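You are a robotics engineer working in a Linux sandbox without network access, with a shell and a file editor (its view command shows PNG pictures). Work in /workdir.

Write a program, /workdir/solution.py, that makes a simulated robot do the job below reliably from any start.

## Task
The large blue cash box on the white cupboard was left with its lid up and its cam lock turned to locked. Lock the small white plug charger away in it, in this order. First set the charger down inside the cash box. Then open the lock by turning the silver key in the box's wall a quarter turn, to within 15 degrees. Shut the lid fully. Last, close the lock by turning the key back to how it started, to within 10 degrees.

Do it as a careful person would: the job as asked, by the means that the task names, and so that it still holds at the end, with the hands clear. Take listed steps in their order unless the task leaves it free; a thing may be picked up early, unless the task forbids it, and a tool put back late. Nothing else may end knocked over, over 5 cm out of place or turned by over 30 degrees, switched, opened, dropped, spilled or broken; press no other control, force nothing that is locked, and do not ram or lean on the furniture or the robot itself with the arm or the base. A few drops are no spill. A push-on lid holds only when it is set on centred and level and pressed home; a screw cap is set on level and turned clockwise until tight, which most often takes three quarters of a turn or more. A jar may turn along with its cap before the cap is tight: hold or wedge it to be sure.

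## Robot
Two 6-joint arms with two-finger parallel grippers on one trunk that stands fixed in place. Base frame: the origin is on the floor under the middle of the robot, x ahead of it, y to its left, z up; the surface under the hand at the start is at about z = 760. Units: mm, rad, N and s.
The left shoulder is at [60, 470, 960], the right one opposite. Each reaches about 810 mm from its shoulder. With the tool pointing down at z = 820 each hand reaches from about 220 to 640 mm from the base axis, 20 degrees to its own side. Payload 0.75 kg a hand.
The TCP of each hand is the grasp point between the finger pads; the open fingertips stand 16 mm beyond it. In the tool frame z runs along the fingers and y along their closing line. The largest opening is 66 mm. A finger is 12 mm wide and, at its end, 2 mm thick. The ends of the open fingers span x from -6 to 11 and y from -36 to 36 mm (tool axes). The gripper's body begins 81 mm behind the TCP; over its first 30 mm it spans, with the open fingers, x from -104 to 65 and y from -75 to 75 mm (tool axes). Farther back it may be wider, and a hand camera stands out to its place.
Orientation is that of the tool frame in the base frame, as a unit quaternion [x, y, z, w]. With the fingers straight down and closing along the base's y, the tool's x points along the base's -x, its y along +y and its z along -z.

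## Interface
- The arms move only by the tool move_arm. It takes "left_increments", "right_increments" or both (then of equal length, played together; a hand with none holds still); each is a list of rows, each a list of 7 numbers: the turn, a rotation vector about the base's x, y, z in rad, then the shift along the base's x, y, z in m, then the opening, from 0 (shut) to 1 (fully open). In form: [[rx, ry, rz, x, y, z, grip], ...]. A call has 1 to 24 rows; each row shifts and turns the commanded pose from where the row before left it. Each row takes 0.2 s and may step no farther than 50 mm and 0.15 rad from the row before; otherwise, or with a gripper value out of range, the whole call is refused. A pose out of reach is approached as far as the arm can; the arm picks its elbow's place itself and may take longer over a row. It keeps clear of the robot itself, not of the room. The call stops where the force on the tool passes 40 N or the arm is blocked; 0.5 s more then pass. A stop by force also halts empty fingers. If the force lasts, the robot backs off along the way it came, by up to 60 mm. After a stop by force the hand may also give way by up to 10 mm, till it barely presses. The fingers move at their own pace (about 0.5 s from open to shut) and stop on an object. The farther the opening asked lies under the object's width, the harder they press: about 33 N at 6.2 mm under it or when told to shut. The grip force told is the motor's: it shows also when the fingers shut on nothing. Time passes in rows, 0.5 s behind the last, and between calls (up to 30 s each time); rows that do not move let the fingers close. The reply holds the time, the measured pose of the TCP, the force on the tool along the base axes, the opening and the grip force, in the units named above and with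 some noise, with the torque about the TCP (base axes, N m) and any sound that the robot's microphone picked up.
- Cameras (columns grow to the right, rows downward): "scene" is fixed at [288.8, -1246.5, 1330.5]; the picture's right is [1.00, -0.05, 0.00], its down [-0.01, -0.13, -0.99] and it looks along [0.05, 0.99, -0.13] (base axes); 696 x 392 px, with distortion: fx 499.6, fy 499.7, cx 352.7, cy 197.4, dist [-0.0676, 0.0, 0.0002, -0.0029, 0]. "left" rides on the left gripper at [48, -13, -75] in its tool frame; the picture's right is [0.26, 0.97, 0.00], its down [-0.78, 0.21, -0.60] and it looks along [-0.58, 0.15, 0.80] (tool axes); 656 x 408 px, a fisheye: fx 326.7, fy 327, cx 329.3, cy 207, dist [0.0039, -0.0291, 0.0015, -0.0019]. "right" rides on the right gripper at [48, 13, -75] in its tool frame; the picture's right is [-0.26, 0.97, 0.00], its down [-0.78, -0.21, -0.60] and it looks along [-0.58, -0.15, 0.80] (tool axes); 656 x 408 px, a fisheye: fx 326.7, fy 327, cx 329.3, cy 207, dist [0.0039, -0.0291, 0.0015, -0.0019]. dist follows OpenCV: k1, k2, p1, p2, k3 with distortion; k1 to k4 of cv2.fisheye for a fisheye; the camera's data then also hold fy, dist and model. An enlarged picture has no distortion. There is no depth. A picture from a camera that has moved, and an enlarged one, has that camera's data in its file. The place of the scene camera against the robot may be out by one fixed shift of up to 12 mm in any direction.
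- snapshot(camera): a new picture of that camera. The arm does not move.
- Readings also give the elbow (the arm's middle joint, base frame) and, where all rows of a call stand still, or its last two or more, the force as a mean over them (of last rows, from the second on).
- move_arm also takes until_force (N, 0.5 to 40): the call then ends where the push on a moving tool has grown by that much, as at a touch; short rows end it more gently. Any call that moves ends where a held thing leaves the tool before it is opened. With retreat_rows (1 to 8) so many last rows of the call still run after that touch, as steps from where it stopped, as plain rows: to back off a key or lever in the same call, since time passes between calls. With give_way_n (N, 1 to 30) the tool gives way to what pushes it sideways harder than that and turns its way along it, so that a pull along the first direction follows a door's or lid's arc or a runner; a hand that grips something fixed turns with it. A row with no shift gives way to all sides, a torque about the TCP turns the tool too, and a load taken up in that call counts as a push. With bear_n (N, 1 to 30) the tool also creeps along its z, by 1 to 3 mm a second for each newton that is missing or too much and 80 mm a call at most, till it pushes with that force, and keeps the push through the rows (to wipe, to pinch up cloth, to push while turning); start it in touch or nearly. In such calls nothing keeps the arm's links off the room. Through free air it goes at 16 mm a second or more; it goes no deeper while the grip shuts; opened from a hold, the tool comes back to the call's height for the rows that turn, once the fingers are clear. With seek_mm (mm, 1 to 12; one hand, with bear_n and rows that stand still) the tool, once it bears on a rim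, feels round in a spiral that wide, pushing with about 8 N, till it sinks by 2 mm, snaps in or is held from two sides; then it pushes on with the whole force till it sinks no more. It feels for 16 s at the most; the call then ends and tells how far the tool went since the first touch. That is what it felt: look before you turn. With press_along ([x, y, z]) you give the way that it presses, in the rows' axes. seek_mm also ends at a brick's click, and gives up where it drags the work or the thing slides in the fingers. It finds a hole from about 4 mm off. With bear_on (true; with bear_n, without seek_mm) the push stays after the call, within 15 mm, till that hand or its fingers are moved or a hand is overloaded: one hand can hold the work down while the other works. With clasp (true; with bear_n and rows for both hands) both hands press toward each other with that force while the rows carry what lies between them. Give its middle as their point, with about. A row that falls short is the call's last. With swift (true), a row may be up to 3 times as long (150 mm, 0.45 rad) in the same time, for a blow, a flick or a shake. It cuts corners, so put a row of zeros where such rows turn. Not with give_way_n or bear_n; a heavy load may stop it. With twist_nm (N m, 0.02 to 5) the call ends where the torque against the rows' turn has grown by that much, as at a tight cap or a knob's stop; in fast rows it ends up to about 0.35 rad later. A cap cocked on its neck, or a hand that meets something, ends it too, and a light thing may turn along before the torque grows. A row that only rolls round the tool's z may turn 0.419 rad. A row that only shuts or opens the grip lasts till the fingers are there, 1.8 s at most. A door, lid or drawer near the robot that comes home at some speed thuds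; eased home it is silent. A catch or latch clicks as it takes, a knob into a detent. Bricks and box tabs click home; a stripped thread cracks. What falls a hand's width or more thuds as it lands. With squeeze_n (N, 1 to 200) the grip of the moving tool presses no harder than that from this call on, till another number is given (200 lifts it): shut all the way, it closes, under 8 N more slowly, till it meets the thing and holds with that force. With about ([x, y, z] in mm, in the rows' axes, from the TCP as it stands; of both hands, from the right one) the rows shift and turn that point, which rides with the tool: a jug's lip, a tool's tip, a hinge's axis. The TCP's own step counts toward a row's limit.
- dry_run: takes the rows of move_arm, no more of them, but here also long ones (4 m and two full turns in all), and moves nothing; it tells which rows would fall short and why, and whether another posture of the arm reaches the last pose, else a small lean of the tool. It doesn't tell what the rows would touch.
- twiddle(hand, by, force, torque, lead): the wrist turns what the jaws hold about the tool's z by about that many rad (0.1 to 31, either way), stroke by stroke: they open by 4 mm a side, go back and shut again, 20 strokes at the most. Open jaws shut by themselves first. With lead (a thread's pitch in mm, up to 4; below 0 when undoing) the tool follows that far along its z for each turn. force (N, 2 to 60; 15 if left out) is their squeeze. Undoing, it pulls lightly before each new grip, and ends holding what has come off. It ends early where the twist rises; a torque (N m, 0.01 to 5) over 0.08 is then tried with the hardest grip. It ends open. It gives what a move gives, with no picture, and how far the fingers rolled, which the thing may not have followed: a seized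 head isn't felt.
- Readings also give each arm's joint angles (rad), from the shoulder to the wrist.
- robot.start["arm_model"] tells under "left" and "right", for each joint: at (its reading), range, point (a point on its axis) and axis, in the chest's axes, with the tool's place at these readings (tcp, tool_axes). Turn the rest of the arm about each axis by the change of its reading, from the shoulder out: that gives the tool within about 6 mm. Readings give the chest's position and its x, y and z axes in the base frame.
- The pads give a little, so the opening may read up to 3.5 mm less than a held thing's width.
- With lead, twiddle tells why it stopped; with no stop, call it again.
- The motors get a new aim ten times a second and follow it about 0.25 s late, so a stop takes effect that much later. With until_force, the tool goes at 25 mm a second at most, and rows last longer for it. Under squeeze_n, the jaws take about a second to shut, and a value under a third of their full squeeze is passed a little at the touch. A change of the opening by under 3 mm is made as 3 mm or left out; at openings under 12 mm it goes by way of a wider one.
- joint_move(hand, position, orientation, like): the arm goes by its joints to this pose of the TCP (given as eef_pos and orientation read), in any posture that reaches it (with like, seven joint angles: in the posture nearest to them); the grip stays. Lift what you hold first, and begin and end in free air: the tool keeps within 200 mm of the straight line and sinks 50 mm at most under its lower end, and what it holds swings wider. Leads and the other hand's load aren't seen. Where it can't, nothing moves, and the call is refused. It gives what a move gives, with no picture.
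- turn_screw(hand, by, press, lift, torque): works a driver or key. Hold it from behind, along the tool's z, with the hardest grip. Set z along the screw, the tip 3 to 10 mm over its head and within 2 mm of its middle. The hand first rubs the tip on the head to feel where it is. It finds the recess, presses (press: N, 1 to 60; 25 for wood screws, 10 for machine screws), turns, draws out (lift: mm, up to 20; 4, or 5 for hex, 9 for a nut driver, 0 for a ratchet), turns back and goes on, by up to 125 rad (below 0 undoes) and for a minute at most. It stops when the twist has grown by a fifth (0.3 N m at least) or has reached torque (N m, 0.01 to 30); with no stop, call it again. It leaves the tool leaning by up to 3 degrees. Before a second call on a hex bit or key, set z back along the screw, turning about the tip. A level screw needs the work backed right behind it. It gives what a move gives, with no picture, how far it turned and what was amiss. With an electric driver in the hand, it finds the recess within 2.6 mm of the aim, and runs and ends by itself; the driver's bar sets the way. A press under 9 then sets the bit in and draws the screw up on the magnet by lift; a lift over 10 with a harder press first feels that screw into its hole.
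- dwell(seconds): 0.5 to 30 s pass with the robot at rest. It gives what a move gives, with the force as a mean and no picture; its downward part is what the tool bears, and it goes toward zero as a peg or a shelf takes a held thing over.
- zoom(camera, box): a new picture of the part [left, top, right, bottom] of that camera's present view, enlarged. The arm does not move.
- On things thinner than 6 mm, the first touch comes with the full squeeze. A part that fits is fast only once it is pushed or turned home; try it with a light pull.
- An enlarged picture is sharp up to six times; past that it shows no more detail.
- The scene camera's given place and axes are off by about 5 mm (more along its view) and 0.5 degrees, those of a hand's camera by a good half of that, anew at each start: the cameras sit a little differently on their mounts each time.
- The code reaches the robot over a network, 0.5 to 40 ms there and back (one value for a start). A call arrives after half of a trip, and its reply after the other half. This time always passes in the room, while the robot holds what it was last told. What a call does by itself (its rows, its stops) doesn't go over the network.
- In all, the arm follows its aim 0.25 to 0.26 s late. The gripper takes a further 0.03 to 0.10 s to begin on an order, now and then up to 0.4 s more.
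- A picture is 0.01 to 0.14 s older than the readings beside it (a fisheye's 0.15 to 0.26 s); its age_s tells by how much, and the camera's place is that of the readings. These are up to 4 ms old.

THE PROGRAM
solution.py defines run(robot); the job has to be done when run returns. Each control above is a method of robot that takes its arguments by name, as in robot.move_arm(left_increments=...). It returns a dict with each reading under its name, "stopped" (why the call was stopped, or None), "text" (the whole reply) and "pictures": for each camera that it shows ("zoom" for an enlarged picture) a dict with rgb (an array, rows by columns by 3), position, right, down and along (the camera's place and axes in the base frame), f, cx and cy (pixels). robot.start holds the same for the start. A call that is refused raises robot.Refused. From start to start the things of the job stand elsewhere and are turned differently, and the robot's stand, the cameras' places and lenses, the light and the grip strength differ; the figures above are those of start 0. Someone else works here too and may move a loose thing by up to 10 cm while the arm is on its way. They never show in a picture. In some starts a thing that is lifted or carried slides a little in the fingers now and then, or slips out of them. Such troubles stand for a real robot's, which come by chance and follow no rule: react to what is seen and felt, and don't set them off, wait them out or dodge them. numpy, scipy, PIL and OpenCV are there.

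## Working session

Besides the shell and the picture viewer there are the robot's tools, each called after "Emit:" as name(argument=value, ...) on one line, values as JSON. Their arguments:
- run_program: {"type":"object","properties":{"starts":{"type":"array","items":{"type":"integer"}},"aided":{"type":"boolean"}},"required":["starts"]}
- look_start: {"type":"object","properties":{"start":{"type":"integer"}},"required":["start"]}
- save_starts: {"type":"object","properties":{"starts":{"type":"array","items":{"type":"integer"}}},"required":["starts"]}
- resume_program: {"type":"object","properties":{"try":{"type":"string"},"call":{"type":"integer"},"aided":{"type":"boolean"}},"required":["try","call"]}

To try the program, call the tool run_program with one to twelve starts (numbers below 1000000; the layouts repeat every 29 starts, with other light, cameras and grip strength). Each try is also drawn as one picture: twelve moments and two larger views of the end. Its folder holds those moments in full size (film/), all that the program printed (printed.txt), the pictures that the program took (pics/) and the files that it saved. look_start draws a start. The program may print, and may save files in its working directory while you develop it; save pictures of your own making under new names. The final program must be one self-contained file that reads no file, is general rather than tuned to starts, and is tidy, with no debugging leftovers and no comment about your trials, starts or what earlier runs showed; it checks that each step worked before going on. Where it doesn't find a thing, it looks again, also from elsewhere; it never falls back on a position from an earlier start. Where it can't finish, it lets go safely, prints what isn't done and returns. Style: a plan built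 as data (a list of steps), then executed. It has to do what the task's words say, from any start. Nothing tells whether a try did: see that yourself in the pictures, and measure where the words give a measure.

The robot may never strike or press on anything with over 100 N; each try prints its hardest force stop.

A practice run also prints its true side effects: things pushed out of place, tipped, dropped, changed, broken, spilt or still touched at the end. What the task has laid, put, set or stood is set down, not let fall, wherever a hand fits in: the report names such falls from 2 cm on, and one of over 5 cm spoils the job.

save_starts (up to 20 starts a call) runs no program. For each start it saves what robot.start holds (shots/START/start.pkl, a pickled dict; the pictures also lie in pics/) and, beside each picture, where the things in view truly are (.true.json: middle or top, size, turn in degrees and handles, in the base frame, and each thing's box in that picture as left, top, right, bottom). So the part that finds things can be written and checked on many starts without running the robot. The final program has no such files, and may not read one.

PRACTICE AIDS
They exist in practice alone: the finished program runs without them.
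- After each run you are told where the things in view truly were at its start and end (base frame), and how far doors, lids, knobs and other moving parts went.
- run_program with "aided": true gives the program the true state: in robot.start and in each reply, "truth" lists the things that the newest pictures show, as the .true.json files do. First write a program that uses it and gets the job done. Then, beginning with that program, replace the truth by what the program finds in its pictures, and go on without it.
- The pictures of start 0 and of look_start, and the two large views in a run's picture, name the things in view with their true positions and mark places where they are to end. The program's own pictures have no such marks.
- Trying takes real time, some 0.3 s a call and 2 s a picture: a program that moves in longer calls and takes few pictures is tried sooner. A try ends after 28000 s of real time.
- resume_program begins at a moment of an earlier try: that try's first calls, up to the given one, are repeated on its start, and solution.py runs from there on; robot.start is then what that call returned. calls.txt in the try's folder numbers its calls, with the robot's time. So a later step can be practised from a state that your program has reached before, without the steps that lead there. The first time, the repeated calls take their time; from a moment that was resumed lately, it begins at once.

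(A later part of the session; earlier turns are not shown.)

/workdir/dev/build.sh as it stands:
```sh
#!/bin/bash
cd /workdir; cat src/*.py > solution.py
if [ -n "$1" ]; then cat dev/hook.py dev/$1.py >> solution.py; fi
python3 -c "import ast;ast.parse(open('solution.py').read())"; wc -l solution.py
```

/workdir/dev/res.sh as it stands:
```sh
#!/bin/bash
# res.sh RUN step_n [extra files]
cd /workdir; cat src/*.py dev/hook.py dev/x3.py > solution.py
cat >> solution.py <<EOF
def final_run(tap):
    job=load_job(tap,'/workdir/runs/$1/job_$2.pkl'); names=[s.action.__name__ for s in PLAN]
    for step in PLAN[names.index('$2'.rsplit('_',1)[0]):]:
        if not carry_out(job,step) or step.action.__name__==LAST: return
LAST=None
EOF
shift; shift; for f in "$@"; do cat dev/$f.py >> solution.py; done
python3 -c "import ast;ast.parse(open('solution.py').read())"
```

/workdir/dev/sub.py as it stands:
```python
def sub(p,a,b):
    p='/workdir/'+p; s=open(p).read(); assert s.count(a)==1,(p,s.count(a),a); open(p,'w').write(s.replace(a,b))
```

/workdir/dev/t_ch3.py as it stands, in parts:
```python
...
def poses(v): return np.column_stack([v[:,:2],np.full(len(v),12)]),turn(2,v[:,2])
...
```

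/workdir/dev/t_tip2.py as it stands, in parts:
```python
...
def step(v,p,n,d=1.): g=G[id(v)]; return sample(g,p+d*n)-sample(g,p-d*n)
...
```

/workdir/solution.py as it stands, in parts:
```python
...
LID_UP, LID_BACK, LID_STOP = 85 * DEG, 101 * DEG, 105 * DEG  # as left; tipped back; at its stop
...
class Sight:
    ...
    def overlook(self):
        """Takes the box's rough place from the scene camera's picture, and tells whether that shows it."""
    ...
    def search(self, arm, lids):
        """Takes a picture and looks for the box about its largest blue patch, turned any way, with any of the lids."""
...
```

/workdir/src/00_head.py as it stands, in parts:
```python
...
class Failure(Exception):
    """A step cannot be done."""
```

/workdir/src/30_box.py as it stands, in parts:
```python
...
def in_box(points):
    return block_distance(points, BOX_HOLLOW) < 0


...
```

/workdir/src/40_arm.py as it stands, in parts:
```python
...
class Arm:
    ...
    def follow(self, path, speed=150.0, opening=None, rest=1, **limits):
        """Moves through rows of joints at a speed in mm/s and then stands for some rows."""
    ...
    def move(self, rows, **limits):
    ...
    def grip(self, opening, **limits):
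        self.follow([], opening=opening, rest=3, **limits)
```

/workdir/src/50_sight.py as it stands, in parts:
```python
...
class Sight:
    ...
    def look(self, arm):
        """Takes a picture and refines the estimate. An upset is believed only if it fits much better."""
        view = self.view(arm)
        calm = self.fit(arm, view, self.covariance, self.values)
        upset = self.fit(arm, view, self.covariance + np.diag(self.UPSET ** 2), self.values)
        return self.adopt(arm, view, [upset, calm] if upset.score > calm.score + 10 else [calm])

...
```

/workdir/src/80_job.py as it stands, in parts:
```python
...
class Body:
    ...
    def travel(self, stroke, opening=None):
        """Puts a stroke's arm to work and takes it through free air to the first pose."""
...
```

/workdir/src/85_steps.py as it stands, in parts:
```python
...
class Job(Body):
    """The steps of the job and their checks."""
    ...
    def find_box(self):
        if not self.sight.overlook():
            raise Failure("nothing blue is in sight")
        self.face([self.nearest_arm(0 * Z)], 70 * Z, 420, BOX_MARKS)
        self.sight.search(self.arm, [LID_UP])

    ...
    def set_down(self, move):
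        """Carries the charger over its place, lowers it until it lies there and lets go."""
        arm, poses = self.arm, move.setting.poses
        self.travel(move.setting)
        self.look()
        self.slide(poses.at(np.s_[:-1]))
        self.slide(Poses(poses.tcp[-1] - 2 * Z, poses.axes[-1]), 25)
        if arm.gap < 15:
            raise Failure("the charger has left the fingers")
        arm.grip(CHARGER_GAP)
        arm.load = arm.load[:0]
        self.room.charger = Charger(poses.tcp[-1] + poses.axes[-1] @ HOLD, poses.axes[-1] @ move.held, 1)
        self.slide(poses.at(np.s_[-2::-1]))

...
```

Emit:
run_program(starts=[58,59,60,61,62,63,64,65,66,67,68,69], aided=true)

```text
start 58: the program ran to its end; ended at 248 s after 116 calls; force stops 0; side effects: none; picture: runs/034_start58/film.png
truly, at the start (base frame, mm): plug charger middle [504.0, 48.0, 907.0], turned -38.0 degrees; cash box key middle [411.0, 225.0, 948.0], turned to 0.0 degrees (shut 0.0, open 90.0); cash box lid middle [595.0, 231.0, 1060.0], turned to 85.0 degrees (shut 0.0, open 105.0); cash box middle [509.0, 228.0, 930.0], turned -88.0 degrees
truly, at the end (base frame, mm): cash box key middle [408.0, 228.0, 948.0], turned to 0.0 degrees (shut 0.0, open 90.0); cash box lid middle [505.0, 230.0, 969.0], turned to -0.0 degrees (shut 0.0, open 105.0); cash box middle [506.0, 230.0, 930.0], turned -89.0 degrees
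truly, parts that move: cash box key turns from 0 (shut) to 90 (open) degrees: 0 at the start, 0 to 90 on the way, 0 at the end; cash box lid turns from 0 (shut) to 105 (open) degrees: 85 at the start, -0 to 105 on the way, -0 at the end; packing cupboard door turns from 0 (shut) to 108 (open) degrees: 0 at the start, 0 to 0 on the way, 0 at the end
  ch 19l r200 s0.43 [-1. -2. -0.] 5;  ch 21l r100 s0.46 [-3. -2. -0.] 1;
 move l 6.0+0.7 lean 12 tilt 15 skew -10;  tr 23 s0.58 d4;  tr 25 s0.53 d4;  gap 27 39.3;  STOP call 28 stopped in row 7 (left hand): the held thing left the tool; the commanded pose is now the measured one
set the charger down in the box: the left arm was stopped (stopped in row 7 (left hand): the held thing left the tool; the commanded pose is now the measured one)
  ch 33l r200 s0.46 [-2. -2. -0.] 6;  ch 35l r100 s0.49 [-2. -2. -0.] 4;
 move l 6.9+0.7 lean 12 tilt 20 skew -10;  tr 38 s0.58 d1;  tr 40 s0.55 d2;  gap 42 40.3;  STOP call 43 stopped in row 7 (left hand): the held thing left the tool; the commanded pose is now the measured one
set the charger down in the box: the left arm was stopped (stopped in row 7 (left hand): the held thing left the tool; the commanded pose is now the measured one)
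  ch 48l r200 s0.60 [-2. -2. -0.] 1;  ch 50l r100 s0.51 [-2. -2. -0.] 2;
 move l 5.2+0.7 lean 12 tilt 20 skew 0;  tr 52 s0.60 d1;  tr 54 s0.54 d2;  gap 56 38.2;  tr 66 s0.33 d4;  gap 78 1.8;open_lock True n 83 t 172 key 89 lid 104.7 [true box [510. 228.] 1.6 lid 105.0 key 90.0]
  gap 109 6.5;close_lock True n 114 t 241 key 0 lid 0.2 [true box [507. 230.] 0.6 lid -0.0 key 0.0]
The charger is locked away.
unmatched []

start 59: the program ran to its end; ended at 187 s after 87 calls; force stops 0; side effects: none; picture: runs/034_start59/film.png
truly, at the start (base frame, mm): plug charger middle [479.0, 23.0, 907.0], turned -74.0 degrees; cash box key middle [454.0, 202.0, 948.0], turned to -0.0 degrees (shut 0.0, open 90.0); cash box lid middle [632.0, 250.0, 1060.0], turned to 85.0 degrees (shut 0.0, open 105.0); cash box middle [549.0, 228.0, 930.0], turned -75.0 degrees
truly, at the end (base frame, mm): cash box key middle [453.0, 204.0, 948.0], turned to 0.0 degrees (shut 0.0, open 90.0); cash box lid middle [547.0, 228.0, 969.0], turned to -0.0 degrees (shut 0.0, open 105.0); cash box middle [548.0, 228.0, 930.0], turned -76.0 degrees
truly, parts that move: cash box key turns from 0 (shut) to 90 (open) degrees: -0 at the start, -0 to 90 on the way, 0 at the end; cash box lid turns from 0 (shut) to 105 (open) degrees: 85 at the start, -0 to 105 on the way, -0 at the end; packing cupboard door turns from 0 (shut) to 108 (open) degrees: 0 at the start, 0 to 0 on the way, 0 at the end
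  ch 19l r200 s0.69 [-3. -0. -0.] 1;  ch 21l r100 s0.64 [-3. -0. -0.] 3;
 move l 2.6+0.8 lean 12 tilt -10 skew 0;  tr 23 s0.69 d1;  tr 25? s0.59 d2;  gap 27 36.4;  tr 37 s0.69 d2;  gap 49 2.0;open_lock True n 54 t 116 key 91 lid 104.3 [true box [549. 228.] 14.4 lid 105.0 key 90.0]
  gap 80 6.4;close_lock True n 85 t 180 key 2 lid 0.2 [true box [550. 229.] 14.0 lid -0.0 key 0.0]
The charger is locked away.
unmatched [(25, 'stow_ch')]

start 60: the program ran to its end; ended at 215 s after 94 calls; force stops 0; side effects: none; picture: runs/034_start60/film.png
truly, at the start (base frame, mm): plug charger middle [446.0, -79.0, 907.0], turned -64.0 degrees; cash box key middle [498.0, 163.0, 948.0], turned to -0.0 degrees (shut 0.0, open 90.0); cash box lid middle [544.0, 341.0, 1060.0], turned to 85.0 degrees (shut 0.0, open 105.0); cash box middle [523.0, 258.0, 930.0], turned -15.0 degrees
truly, at the end (base frame, mm): cash box key middle [497.0, 167.0, 948.0], turned to 0.0 degrees (shut 0.0, open 90.0); cash box lid middle [523.0, 261.0, 969.0], turned to -0.0 degrees (shut 0.0, open 105.0); cash box middle [523.0, 261.0, 930.0], turned -16.0 degrees
truly, parts that move: cash box key turns from 0 (shut) to 90 (open) degrees: -0 at the start, -0 to 90 on the way, 0 at the end; cash box lid turns from 0 (shut) to 105 (open) degrees: 85 at the start, -0 to 105 on the way, -0 at the end; ink pad lid turns from 0 (shut) to 115 (open) degrees: 110 at the start, 110 to 110 on the way, 110 at the end; packing cupboard door turns from 0 (shut) to 108 (open) degrees: 0 at the start, 0 to 0 on the way, 0 at the end
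  ch 20l r200 s0.56 [-5.  0. -0.] 2;  ch 22l r100 s0.47 [-5.  1. -0.] 2;
 move l 2.5+2.0 lean 36 tilt 5 skew 0;  tr 24? s0.57 d5;  tr 26? s0.61 d3;  gap 28 35.7;  tr 39 s0.57 d3;  gap 55 2.1;open_lock True n 60 t 136 key 90 lid 104.7 [true box [523. 261.] 74.0 lid 105.0 key 90.0]
  gap 86 6.6;close_lock True n 91 t 205 key 0 lid 0.0 [true box [524. 263.] 74.0 lid -0.0 key 0.0]
The charger is locked away.
unmatched [(24, 'stow_ch'), (26, 'stow_ch')]

start 61: the program ran to its end; ended at 200 s after 90 calls; force stops 0; side effects: none; picture: runs/034_start61/film.png
truly, at the start (base frame, mm): plug charger middle [508.0, -140.0, 907.0], turned -64.0 degrees; cash box top [562.0, 149.0, 898.0], turned -89.0 degrees; cash box key middle [455.0, 147.0, 948.0], turned to 0.0 degrees (shut 0.0, open 90.0); cash box lid middle [639.0, 151.0, 1060.0], turned to 85.0 degrees (shut 0.0, open 105.0)
truly, at the end (base frame, mm): cash box key middle [457.0, 150.0, 948.0], turned to 0.0 degrees (shut 0.0, open 90.0); cash box lid middle [554.0, 150.0, 969.0], turned to -0.0 degrees (shut 0.0, open 105.0)
truly, parts that move: cash box key turns from 0 (shut) to 90 (open) degrees: 0 at the start, 0 to 90 on the way, 0 at the end; cash box lid turns from 0 (shut) to 105 (open) degrees: 85 at the start, -0 to 105 on the way, -0 at the end; ink pad lid turns from 0 (shut) to 115 (open) degrees: 110 at the start, 110 to 110 on the way, 110 at the end; packing cupboard door turns from 0 (shut) to 108 (open) degrees: 0 at the start, 0 to 0 on the way, 0 at the end
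  ch 19l r200 s0.20 [-14. 114.  -0.] -32;  ch 23r r200 s0.59 [-3. -4. -0.] 1;  ch 25r r100 s0.58 [-1. -4. -0.] 1;
 move l 12.9+1.6 lean 48 tilt 15 skew 0;  tr 29? s0.36 d5;  tr 31? s0.37 d2;  gap 33 38.4;  tr 42 s0.72 d3;  gap 51 2.0;open_lock True n 56 t 127 key 89 lid 104.5 [true box [555. 151.] -0.3 lid 105.0 key 90.0]
  gap 82 6.4;close_lock True n 87 t 191 key 0 lid 0.1 [true box [556. 150.] -0.3 lid -0.0 key 0.0]
The charger is locked away.
unmatched [(29, 'stow_ch'), (31, 'stow_ch')]

start 62: the program ran to its end; ended at 202 s after 89 calls; force stops 0; side effects: none; picture: runs/034_start62/film.png
truly, at the start (base frame, mm): plug charger middle [460.0, -6.0, 907.0], turned 158.0 degrees; cash box key middle [461.0, 180.0, 948.0], turned to 0.0 degrees (shut 0.0, open 90.0); cash box lid middle [645.0, 180.0, 1060.0], turned to 85.0 degrees (shut 0.0, open 105.0)
truly, at the end (base frame, mm): cash box key middle [462.0, 182.0, 948.0], turned to 0.0 degrees (shut 0.0, open 90.0); cash box lid middle [559.0, 180.0, 969.0], turned to -0.0 degrees (shut 0.0, open 105.0)
truly, parts that move: cash box key turns from 0 (shut) to 90 (open) degrees: 0 at the start, 0 to 90 on the way, 0 at the end; cash box lid turns from 0 (shut) to 105 (open) degrees: 85 at the start, -0 to 105 on the way, -0 at the end; packing cupboard door turns from 0 (shut) to 108 (open) degrees: 0 at the start, 0 to 0 on the way, 0 at the end
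  ch 19l r200 s0.34 [-0. -3. -0.] -4;  ch 21l r100 s0.35 [-2. -3. -0.] -6;
 move l 2.2+1.3 lean 24 tilt -5 skew 0;  tr 24? s0.60 d2;  tr 26? s0.60 d3;  gap 28 35.6;  tr 40 s0.58 d4;  gap 52 2.0;open_lock True n 57 t 128 key 89 lid 104.9 [true box [562. 180.] -0.6 lid 105.0 key 90.0]
  gap 81 6.4;close_lock True n 86 t 192 key 0 lid 0.0 [true box [561. 181.] -0.9 lid -0.0 key 0.0]
The charger is locked away.
unmatched [(24, 'stow_ch'), (26, 'stow_ch')]

start 63: the program ran to its end; ended at 201 s after 91 calls; force stops 0; side effects: none; picture: runs/034_start63/film.png
truly, at the start (base frame, mm): plug charger middle [432.0, -105.0, 907.0], turned 169.0 degrees; cash box key middle [387.0, 189.0, 948.0], turned to 0.0 degrees (shut 0.0, open 90.0); cash box lid middle [569.0, 158.0, 1060.0], turned to 85.0 degrees (shut 0.0, open 105.0); cash box middle [484.0, 172.0, 930.0], turned -100.0 degrees
truly, at the end (base frame, mm): cash box key middle [386.0, 189.0, 948.0], turned to 0.0 degrees (shut 0.0, open 90.0); cash box lid middle [482.0, 172.0, 969.0], turned to -0.0 degrees (shut 0.0, open 105.0); cash box middle [482.0, 172.0, 930.0], turned -100.0 degrees
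truly, parts that move: cash box key turns from 0 (shut) to 90 (open) degrees: 0 at the start, 0 to 90 on the way, 0 at the end; cash box lid turns from 0 (shut) to 105 (open) degrees: 85 at the start, -0 to 105 on the way, -0 at the end; packing cupboard door turns from 0 (shut) to 108 (open) degrees: 0 at the start, 0 to 0 on the way, 0 at the end; ink pad lid turns from 0 (shut) to 115 (open) degrees: 110 at the start, 110 to 110 on the way, 110 at the end
  ch 19l r200 s0.35 [-1. -5. -0.] -2;  ch 21l r100 s0.39 [-1. -6. -0.] 4;
 move l 4.2+1.8 lean 36 tilt 15 skew -10;  tr 24? s0.51 d3;  tr 26? s0.52 d3;  gap 28 37.8;  tr 39 s0.64 d5;  gap 50 1.9;open_lock True n 55 t 121 key 89 lid 105.6 [true box [485. 173.] -10.5 lid 105.0 key 90.0]
  gap 83 5.8;close_lock True n 88 t 191 key 1 lid -0.2 [true box [484. 172.] -9.8 lid -0.0 key 0.0]
The charger is locked away.
unmatched [(24, 'stow_ch'), (26, 'stow_ch')]

start 64: the program ran to its end; ended at 203 s after 95 calls; force stops 0; side effects: none; picture: runs/034_start64/film.png
truly, at the start (base frame, mm): plug charger middle [461.0, 33.0, 907.0], turned -61.0 degrees; cash box key middle [463.0, 173.0, 948.0], turned to 0.0 degrees (shut 0.0, open 90.0); cash box lid middle [523.0, 347.0, 1060.0], turned to 85.0 degrees (shut 0.0, open 105.0); cash box middle [495.0, 266.0, 930.0], turned -19.0 degrees
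truly, at the end (base frame, mm): cash box key middle [462.0, 176.0, 948.0], turned to 0.0 degrees (shut 0.0, open 90.0); cash box lid middle [495.0, 267.0, 969.0], turned to -0.0 degrees (shut 0.0, open 105.0); cash box middle [495.0, 268.0, 930.0], turned -20.0 degrees
truly, parts that move: cash box key turns from 0 (shut) to 90 (open) degrees: 0 at the start, 0 to 90 on the way, 0 at the end; cash box lid turns from 0 (shut) to 105 (open) degrees: 85 at the start, -0 to 105 on the way, -0 at the end; packing cupboard door turns from 0 (shut) to 108 (open) degrees: 0 at the start, 0 to 0 on the way, 0 at the end
  ch 20l r200 s0.59 [-2. -1. -0.] 1;  ch 22l r100 s0.52 [-3.  0. -0.] 3;
 move l 1.4+0.8 lean 12 tilt 0 skew 0;  tr 25 s0.64 d2;  tr 27? s0.58 d1;  gap 29 35.0;  tr 39 s0.68 d3;  gap 57 2.2;open_lock True n 62 t 136 key 90 lid 104.7 [true box [495. 267.] 70.3 lid 105.0 key 90.0]
  gap 87 6.4;close_lock True n 92 t 193 key 0 lid 0.0 [true box [496. 270.] 70.0 lid -0.0 key 0.0]
The charger is locked away.
unmatched [(27, 'stow_ch')]

start 65: the program ran to its end; ended at 221 s after 102 calls; force stops 0; side effects: none; picture: runs/034_start65/film.png
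truly, at the start (base frame, mm): plug charger middle [505.0, -40.0, 907.0], turned -114.0 degrees; cash box top [552.0, 281.0, 898.0], turned -30.0 degrees; cash box key middle [498.0, 188.0, 948.0], turned to 0.0 degrees (shut 0.0, open 90.0); cash box lid middle [591.0, 348.0, 1060.0], turned to 85.0 degrees (shut 0.0, open 105.0); cash box middle [547.0, 273.0, 930.0], turned -30.0 degrees
truly, at the end (base frame, mm): cash box key middle [498.0, 190.0, 948.0], turned to 0.0 degrees (shut 0.0, open 90.0); cash box lid middle [547.0, 273.0, 969.0], turned to -0.0 degrees (shut 0.0, open 105.0); cash box middle [548.0, 274.0, 930.0], turned -31.0 degrees
truly, parts that move: cash box key turns from 0 (shut) to 90 (open) degrees: 0 at the start, 0 to 90 on the way, 0 at the end; cash box lid turns from 0 (shut) to 105 (open) degrees: 85 at the start, -0 to 105 on the way, -0 at the end; packing cupboard door turns from 0 (shut) to 108 (open) degrees: 0 at the start, 0 to 0 on the way, 0 at the end
  ch 20l r200 s0.57 [-3. -3. -0.] -2;  ch 22l r100 s0.54 [-3. -1. -0.] -1;
 move l 5.6+2.1 lean 36 tilt -20 skew 10;  tr 24? s0.54 d7;  tr 26? s0.56 d6;  gap 28 38.5;  STOP call 29 stopped in row 8 (left hand): the held thing left the tool; the commanded pose is now the measured one
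set the charger down in the box: the left arm was stopped (stopped in row 8 (left hand): the held thing left the tool; the commanded pose is now the measured one)
  ch 35l r200 s0.59 [-3. -3. -0.] 2;  ch 37l r100 s0.56 [-3. -3. -0.] -2;
 move l 5.0+1.2 lean 24 tilt -20 skew 10;  tr 39? s0.64 d5;  tr 41? s0.61 d6;  gap 43 38.5;  tr 53 s0.66 d6;  gap 65 2.4;open_lock True n 70 t 149 key 91 lid 104.6 [true box [547. 276.] 59.0 lid 105.0 key 90.0]
  gap 94 6.6;close_lock True n 99 t 212 key 0 lid 0.2 [true box [548. 275.] 59.0 lid -0.0 key 0.0]
The charger is locked away.
unmatched [(24, 'stow_ch'), (26, 'stow_ch'), (39, 'stow_ch'), (41, 'stow_ch')]

start 66: the program ran to its end; ended at 319 s after 144 calls; force stops 0; side effects: none; picture: runs/034_start66/film.png
truly, at the start (base frame, mm): plug charger middle [555.0, -168.0, 907.0], turned -62.0 degrees; cash box key middle [596.0, 140.0, 948.0], turned to 0.0 degrees (shut 0.0, open 90.0); cash box lid middle [652.0, 315.0, 1060.0], turned to 85.0 degrees (shut 0.0, open 105.0)
truly, at the end (base frame, mm): cash box top [624.0, 227.0, 898.0], turned -21.0 degrees; cash box key middle [585.0, 127.0, 948.0], turned to 0.0 degrees (shut 0.0, open 90.0); cash box lid middle [620.0, 217.0, 969.0], turned to -0.0 degrees (shut 0.0, open 105.0)
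truly, parts that move: cash box key turns from 0 (shut) to 90 (open) degrees: 0 at the start, 0 to 90 on the way, 0 at the end; cash box lid turns from 0 (shut) to 105 (open) degrees: 85 at the start, -0 to 105 on the way, -0 at the end; ink pad lid turns from 0 (shut) to 115 (open) degrees: 110 at the start, 110 to 110 on the way, 110 at the end; postal scale tare button slides from 0 (shut) to 2 (open) mm: -0 at the start, -0 to -0 on the way, -0 at the end; packing cupboard door turns from 0 (shut) to 108 (open) degrees: 0 at the start, 0 to 0 on the way, 0 at the end
  ch 22l r200 s0.17 [ 16. -37.  -0.] -55;  ch 26r r200 s0.63 [-4.  1. -0.] 3;  ch 28r r100 s0.55 [-6.  3. -0.] 1;
 move r 7.6+13.7 lean 48 tilt -5 skew -10;  tr 30 s0.16 d14;set the charger down in the box: the charger is not where it was seen
  ch 37r r200 s0.47 [-5.  2. -0.] 5;  ch 39r r100 s0.58 [-5.  1. -0.] 2;
 move r 10.8+13.4 lean 48 tilt -15 skew -20;  tr 41 s0.35 d7;  tr 43 s0.40 d4;  gap 45 38.4;
 move l 2.7+3.5 lean 36 tilt 10 skew 0;  tr 58? s0.47 d5;  tr 60? s0.44 d7;  gap 62 36.9;  tr 71 s0.61 d4;  gap 77 3.0;  gap 102 3.8;open_lock True n 107 t 234 key 90 lid 105.6 [true box [621. 217.] 69.6 lid 105.0 key 90.0]
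  gap 136 6.1;close_lock True n 141 t 308 key 0 lid -0.0 [true box [621. 219.] 68.7 lid -0.0 key 0.0]
The charger is locked away.
unmatched [(58, 'stow_ch'), (60, 'stow_ch')]

start 67: the program ran to its end; ended at 252 s after 113 calls; force stops 0; side effects: none; picture: runs/034_start67/film.png
truly, at the start (base frame, mm): plug charger middle [511.0, -166.0, 907.0], turned 12.0 degrees; cash box lid middle [644.0, 126.0, 1060.0], turned to 85.0 degrees (shut 0.0, open 105.0)
truly, at the end (base frame, mm): cash box key middle [572.0, 294.0, 948.0], turned to 0.0 degrees (shut 0.0, open 90.0); cash box lid middle [610.0, 205.0, 969.0], turned to -0.0 degrees (shut 0.0, open 105.0)
truly, parts that move: cash box lid turns from 0 (shut) to 105 (open) degrees: 85 at the start, -0 to 105 on the way, -0 at the end; cash box key turns from 0 (shut) to 90 (open) degrees: 0 at the start, 0 to 90 on the way, 0 at the end; ink pad lid turns from 0 (shut) to 115 (open) degrees: 110 at the start, 110 to 110 on the way, 110 at the end; packing cupboard door turns from 0 (shut) to 108 (open) degrees: 0 at the start, 0 to 0 on the way, 0 at the end
  ch 18l r200 s0.18 [-180.  -98.   -0.] 81;  ch 22r r200 s0.52 [ 3. -7. -0.] 2;  ch 24r r100 s0.51 [ 4. -8. -0.] 4;
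 move r 1.8+9.7 lean 36 tilt 0 skew 0;  tr 27 s0.55 d1;  tr 29? s0.56 d2;  gap 31 35.0;
 move l 2.3+1.2 lean 24 tilt 10 skew 0;  tr 43? s0.54 d6;  tr 45? s0.53 d2;  gap 47 36.5;  tr 58 s0.68 d4;  gap 72 2.0;open_lock True n 77 t 177 key 90 lid 105.2 [true box [611. 204.] -67.3 lid 105.0 key 90.0]
  gap 105 8.0;close_lock True n 110 t 242 key 1 lid -0.1 [true box [611. 203.] -67.0 lid -0.0 key 0.0]
The charger is locked away.
unmatched [(29, 'stow_ch'), (43, 'stow_ch'), (45, 'stow_ch')]

start 68: the program ran to its end; ended at 254 s after 109 calls; force stops 0; side effects: none; picture: runs/034_start68/film.png
truly, at the start (base frame, mm): plug charger middle [496.0, -147.0, 907.0], turned -82.0 degrees; cash box top [515.0, 195.0, 898.0], turned -167.0 degrees; cash box key middle [490.0, 299.0, 948.0], turned to 0.0 degrees (shut 0.0, open 90.0); cash box lid middle [533.0, 120.0, 1060.0], turned to 85.0 degrees (shut 0.0, open 105.0); cash box middle [513.0, 204.0, 930.0], turned -167.0 degrees
truly, at the end (base frame, mm): cash box key middle [492.0, 302.0, 948.0], turned to 0.0 degrees (shut 0.0, open 90.0); cash box lid middle [509.0, 206.0, 969.0], turned to -0.0 degrees (shut 0.0, open 105.0); cash box middle [509.0, 206.0, 930.0], turned -170.0 degrees
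truly, parts that move: cash box key turns from 0 (shut) to 90 (open) degrees: 0 at the start, 0 to 90 on the way, 0 at the end; cash box lid turns from 0 (shut) to 105 (open) degrees: 85 at the start, -0 to 105 on the way, -0 at the end; ink pad lid turns from 0 (shut) to 115 (open) degrees: 110 at the start, 110 to 110 on the way, 110 at the end; postal scale tare button slides from 0 (shut) to 2 (open) mm: -0 at the start, -0 to -0 on the way, -0 at the end; packing cupboard door turns from 0 (shut) to 108 (open) degrees: 0 at the start, 0 to 0 on the way, 0 at the end
  ch 18l r200 s0.19 [-292.  110.    2.] 94;  ch 22r r200 s0.61 [ 3. -1. -0.] 2;  ch 24r r100 s0.34 [ 3. -1. -0.] -178;
 move r 1.9+7.6 lean 36 tilt 0 skew 0;  tr 27? s0.50 d1;  tr 29? s0.49 d1;  gap 31 34.9;
 move l 3.2+1.9 lean 36 tilt -5 skew 0;  tr 45? s0.61 d5;  tr 47? s0.63 d2;  gap 49 35.7;  tr 59 s0.62 d3;  gap 72 1.9;open_lock True n 77 t 184 key 91 lid 105.2 [true box [509. 205.] -79.8 lid 105.0 key 90.0]
  gap 101 8.8;close_lock True n 106 t 246 key 1 lid 0.0 [true box [509. 205.] -80.1 lid -0.0 key 0.0]
The charger is locked away.
unmatched [(27, 'stow_ch'), (29, 'stow_ch'), (35, 'stow_ch'), (45, 'stow_ch'), (47, 'stow_ch')]

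start 69: the program ran to its end; ended at 250 s after 109 calls; force stops 0; side effects: none; picture: runs/034_start69/film.png
truly, at the start (base frame, mm): plug charger middle [513.0, -110.0, 907.0], turned 67.0 degrees; cash box key middle [426.0, 182.0, 948.0], turned to -0.0 degrees (shut 0.0, open 90.0); cash box lid middle [610.0, 178.0, 1060.0], turned to 85.0 degrees (shut 0.0, open 105.0); cash box middle [524.0, 180.0, 930.0], turned -91.0 degrees
truly, at the end (base frame, mm): cash box key middle [428.0, 185.0, 948.0], turned to 0.0 degrees (shut 0.0, open 90.0); cash box lid middle [525.0, 180.0, 969.0], turned to -0.0 degrees (shut 0.0, open 105.0); cash box middle [526.0, 180.0, 930.0], turned -93.0 degrees
truly, parts that move: cash box key turns from 0 (shut) to 90 (open) degrees: -0 at the start, -0 to 90 on the way, 0 at the end; cash box lid turns from 0 (shut) to 105 (open) degrees: 85 at the start, -0 to 105 on the way, -0 at the end; ink pad lid turns from 0 (shut) to 115 (open) degrees: 110 at the start, 110 to 110 on the way, 110 at the end; packing cupboard door turns from 0 (shut) to 108 (open) degrees: 0 at the start, 0 to 0 on the way, 0 at the end
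  ch 19l r200 s0.50 [-1. -5. -0.] 1;  ch 21l r100 s0.39 [-4. -5. -0.] -2;
 move r 2.0+7.9 lean 36 tilt 0 skew 0;  tr 26? s0.44 d7;  tr 28? s0.50 d2;  gap 30 34.9;
 move l 3.4+1.2 lean 24 tilt 5 skew 0;  tr 44? s0.58 d2;  tr 46? s0.48 d1;  gap 48 35.5;  tr 60 s0.52 d5;  gap 74 2.0;open_lock True n 79 t 177 key 90 lid 105.1 [true box [526. 181.] -3.2 lid 105.0 key 90.0]
  gap 101 6.5;close_lock True n 106 t 241 key 1 lid 0.1 [true box [527. 180.] -2.5 lid -0.0 key 0.0]
The charger is locked away.
unmatched [(26, 'stow_ch'), (28, 'stow_ch'), (44, 'stow_ch'), (46, 'stow_ch')]
```

```bash
cd /workdir && python3 - <<'E'
import sys; sys.path.insert(0,'dev')
from sub import sub
sub('src/85_steps.py','''        self.travel(move.setting)
        self.look()
''','''        self.travel(move.setting)
        if not self.look().matched and in_box(poses.tcp[-1]):
            raise Failure("the box is not where it was seen")
''')
E
ls runs/034_start59/*.pkl | xargs -n1 basename | tr '\n' ' '
cat > dev/p_move.py <<'E'
_oc2=carry_out
SHIFTS={'stow_charger':[-50,-50,0,.1],'open_lock':[-60,45,0,-.1],'shut_lid':[10,80,0,0],'close_lock':[-70,-50,0,.15]}
def carry_out(job,step):
    n=step.action.__name__
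    if n in SHIFTS: job.sight.values[:4]+=SHIFTS[n]; print('\nSHIFT',n)
    return _oc2(job,step)
E
dev/res.sh 034_start59 stow_charger_17 p_move
```

```text
job_close_lock_67.pkl job_draw_box_near_37.pkl job_find_box_1.pkl job_finish_85.pkl job_gauge_other_hand_4.pkl job_open_lock_38.pkl job_shut_lid_54.pkl job_stow_charger_17.pkl job_tip_lid_back_7.pkl log.pkl 
```

Emit:
resume_program(try="034_start59", call=17, aided=true)

```text
start 59: the program ran to its end; ended at 297 s after 135 calls; force stops 0; side effects: none; picture: runs/035_start59/film.png
truly, at the start (base frame, mm): plug charger middle [479.0, 23.0, 907.0], turned -74.0 degrees; cash box key middle [454.0, 202.0, 948.0], turned to -0.0 degrees (shut 0.0, open 90.0); cash box lid middle [632.0, 250.0, 1060.0], turned to 85.0 degrees (shut 0.0, open 105.0); cash box middle [549.0, 228.0, 930.0], turned -75.0 degrees
truly, at the end (base frame, mm): cash box key middle [454.0, 207.0, 948.0], turned to 0.0 degrees (shut 0.0, open 90.0); cash box lid middle [548.0, 229.0, 969.0], turned to -0.0 degrees (shut 0.0, open 105.0); cash box middle [549.0, 229.0, 930.0], turned -77.0 degrees
truly, parts that move: cash box key turns from 0 (shut) to 90 (open) degrees: -0 at the start, -0 to 90 on the way, 0 at the end; cash box lid turns from 0 (shut) to 105 (open) degrees: 85 at the start, -0 to 105 on the way, -0 at the end; ink pad lid turns from 0 (shut) to 115 (open) degrees: 110 at the start, 110 to 110 on the way, 110 at the end; packing cupboard door turns from 0 (shut) to 108 (open) degrees: 0 at the start, 0 to 0 on the way, 0 at the end

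SHIFT stow_charger
  ch 3l? r200 s0.19 [64.  5. -0.] 168;  ch 7r r200 s0.39 [-0.  1. -0.] -1;  ch 9r r100 s0.62 [-3. -1. -0.] 3;
 move l 2.3+0.7 lean 12 tilt 10 skew 0;  tr 13 s0.47 d2;  tr 15 s0.53 d2;  gap 17 36.7;  tr 26 s0.62 d6;
SHIFT open_lock
open the lock: the left hand could not be lined up with the box
  gap 58 2.0;open_lock True n 63 t 157 key 90 lid 105.0 [true box [551. 229.] 14.1 lid 105.0 key 90.0]

SHIFT shut_lid
shut the lid: the left hand could not be lined up with the box

SHIFT close_lock
close the lock: the left hand could not be lined up with the box
  gap 128 6.2;close_lock True n 133 t 290 key 1 lid 0.2 [true box [550. 230.] 13.4 lid -0.0 key 0.0]
unmatched [(3, 'stow_ch'), (30, 'open_lo'), (32, 'open_lo'), (34, 'open_lo'), (36, 'open_lo'), (38, 'open_lo'), (40, 'open_lo'), (44, 'open_lo'), (46, 'open_lo'), (66, 'shut_li'), (68, 'shut_li'), (70, 'shut_li'), (72, 'shut_li'), (74, 'shut_li'), (76, 'shut_li'), (80, 'shut_li'), (101, 'close_l'), (103, 'close_l'), (105, 'close_l'), (107, 'close_l'), (109, 'close_l'), (111, 'close_l'), (115, 'close_l'), (117, 'close_l')]
```

```bash
cd /workdir && cat > dev/p_drop.py <<'E'
_sd=Job.set_down; _N=[0]
def _set(self,move):
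    _N[0]+=1
    if _N[0]<=2:
        if _N[0]==2: self.travel(move.setting)
        else: self.arm.follow(self.arm.joints+[0,-.08,0,0,0,.5])
        self.arm.grip(60); self.arm.grip(0); raise Failure('STAGED DROP')
    _sd(self,move)
Job.set_down=_set
LAST='stow_charger'
E
ls runs/034_start62/*stow*; dev/res.sh 034_start62 stow_charger_17 p_drop
```

```text
runs/034_start62/job_stow_charger_17.pkl
```

Emit:
resume_program(try="034_start62", call=17, aided=true)

```text
start 62: the program ran to its end; ended at 188 s after 64 calls; force stops 0; side effects: none; picture: runs/036_start62/film.png
truly, at the start (base frame, mm): plug charger middle [460.0, -6.0, 907.0], turned 158.0 degrees; cash box key middle [461.0, 180.0, 948.0], turned to 0.0 degrees (shut 0.0, open 90.0); cash box lid middle [645.0, 180.0, 1060.0], turned to 85.0 degrees (shut 0.0, open 105.0)
truly, at the end (base frame, mm): plug charger middle [597.0, 138.0, 911.0], turned 122.0 degrees; cash box top [568.0, 180.0, 898.0], turned -90.0 degrees; cash box key middle [461.0, 180.0, 948.0], turned to 0.0 degrees (shut 0.0, open 90.0); cash box lid middle [677.0, 180.0, 1056.0], turned to 105.0 degrees (shut 0.0, open 105.0); cash box middle [559.0, 180.0, 930.0], turned -90.0 degrees; marker pen middle [613.0, -122.0, 904.0], turned 180.0 degrees; pen middle [672.0, -140.0, 900.0], turned -70.0 degrees; marker cap middle [613.0, -175.0, 904.0], turned -180.0 degrees; order book middle [832.0, -15.0, 901.0], turned -87.0 degrees
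truly, parts that move: cash box key turns from 0 (shut) to 90 (open) degrees: 0 at the start, 0 to 0 on the way, 0 at the end; cash box lid turns from 0 (shut) to 105 (open) degrees: 85 at the start, 85 to 105 on the way, 105 at the end; packing cupboard door turns from 0 (shut) to 108 (open) degrees: 0 at the start, 0 to 0 on the way, 0 at the end
  ch 3l r200 s0.33 [-1. -2. -0.] -4;  ch 5l r100 s0.34 [-2. -4. -0.] 3;
 move l 1.8+1.3 lean 24 tilt 0 skew 0;  tr 8? s0.64 d3;  tr 10? s0.54 d1;  gap 12 35.0;  gap 16 0.0;set the charger down in the box: STAGED DROP
  ch 22l r200 s0.46 [-4. -2. -0.] 2;  ch 24l r100 s0.48 [-4. -2. -0.] 2;
 move r 11.6+9.1 lean 24 tilt 25 skew -20;  tr 28? s0.57 d4;  tr 30? s0.57 d2;  gap 32 37.4;  gap 37 0.0;set the charger down in the box: STAGED DROP
  ch 44l r200 s0.53 [-1. -2. -0.] -3;  ch 46l r100 s0.44 [-2. -3. -0.] -3;
 move l 3.0+2.0 lean 36 tilt 0 skew 0;  tr 49 s0.57 d2;  tr 51? s0.46 d1;  gap 53 35.0;  tr 64 s0.69 d2;unmatched [(8, 'stow_ch'), (10, 'stow_ch'), (28, 'stow_ch'), (30, 'stow_ch'), (51, 'stow_ch')]
```

```bash
cd /workdir && cat > dev/p_drop.py <<'E'
_sd=Job.set_down; _N=[0]
def _set(self,move):
    _N[0]+=1
    if _N[0]<=2:
        self.travel(move.setting)
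        self.arm.grip(60); self.arm.grip(0); raise Failure('STAGED DROP')
    _sd(self,move)
Job.set_down=_set
LAST='stow_charger'
E
dev/res.sh 034_start62 stow_charger_17 p_drop
```

```text
(no output)
```

Emit:
resume_program(try="034_start62", call=17, aided=true)

```text
start 62: the program ran to its end; ended at 164 s after 59 calls; force stops 0; side effects: charger was dropped, not set down; plug charger was let fall 8 cm into its place; picture: runs/037_start62/film.png
truly, at the start (base frame, mm): plug charger middle [460.0, -6.0, 907.0], turned 158.0 degrees; cash box key middle [461.0, 180.0, 948.0], turned to 0.0 degrees (shut 0.0, open 90.0); cash box lid middle [645.0, 180.0, 1060.0], turned to 85.0 degrees (shut 0.0, open 105.0)
truly, at the end (base frame, mm): plug charger middle [557.0, 227.0, 911.0], turned -165.0 degrees; cash box top [568.0, 180.0, 898.0], turned -90.0 degrees; cash box key middle [461.0, 180.0, 948.0], turned to 0.0 degrees (shut 0.0, open 90.0); cash box lid middle [677.0, 180.0, 1056.0], turned to 105.0 degrees (shut 0.0, open 105.0); cash box middle [559.0, 180.0, 930.0], turned -90.0 degrees
truly, parts that move: cash box key turns from 0 (shut) to 90 (open) degrees: 0 at the start, 0 to 0 on the way, 0 at the end; cash box lid turns from 0 (shut) to 105 (open) degrees: 85 at the start, 85 to 105 on the way, 105 at the end; packing cupboard door turns from 0 (shut) to 108 (open) degrees: 0 at the start, 0 to 0 on the way, 0 at the end
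  ch 3l r200 s0.33 [-0. -2. -0.] -3;  ch 5l r100 s0.33 [-2. -4. -0.] 3;
 move l 2.1+1.3 lean 24 tilt -5 skew 0;  tr 8? s0.61 d0;  tr 10? s0.56 d3;  gap 12 35.7;  gap 18 0.0;set the charger down in the box: STAGED DROP
  ch 24l r200 s0.57 [-1. -2. -2.] 1;  ch 26l r100 s0.63 [ 0. -2. -2.] 1;
 move l 1.8+1.1 lean 12 tilt 10 skew 0;  tr 28 s0.73 d2;  tr 30 s0.63 d6;  gap 32 36.5;  gap 36 0.0;set the charger down in the box: STAGED DROP
  ch 42l r200 s0.34 [ 0. -2. -2.] 1;  ch 44l r100 s0.64 [-3.  0. -2.] 1;
 move l 3.7+1.1 lean 12 tilt 15 skew -10;  tr 46 s0.62 d2;  tr 48 s0.59 d1;  gap 50 37.8;  tr 59 s0.50 d5;unmatched [(8, 'stow_ch'), (10, 'stow_ch')]
```

```bash
cd /workdir && python3 - <<'E'
import sys; sys.path.insert(0,'dev')
from sub import sub
sub('src/85_steps.py','''        if not self.sight.overlook():
            raise Failure("nothing blue is in sight")
''','''        """Finds the box roughly by the scene camera, or else by a hand's, and then looks at it from nearby."""
        if not self.sight.overlook() and not any(self.sight.search(arm, [LID_UP]).matched for arm in self.arms):
            raise Failure("no camera shows the box")
''')
E
dev/build.sh; awk 'length>120' solution.py | wc -l; md5sum solution.py
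```

```text
1520 solution.py
0
65b9eb4429e9391fc66cf2454727b5cb  solution.py
```

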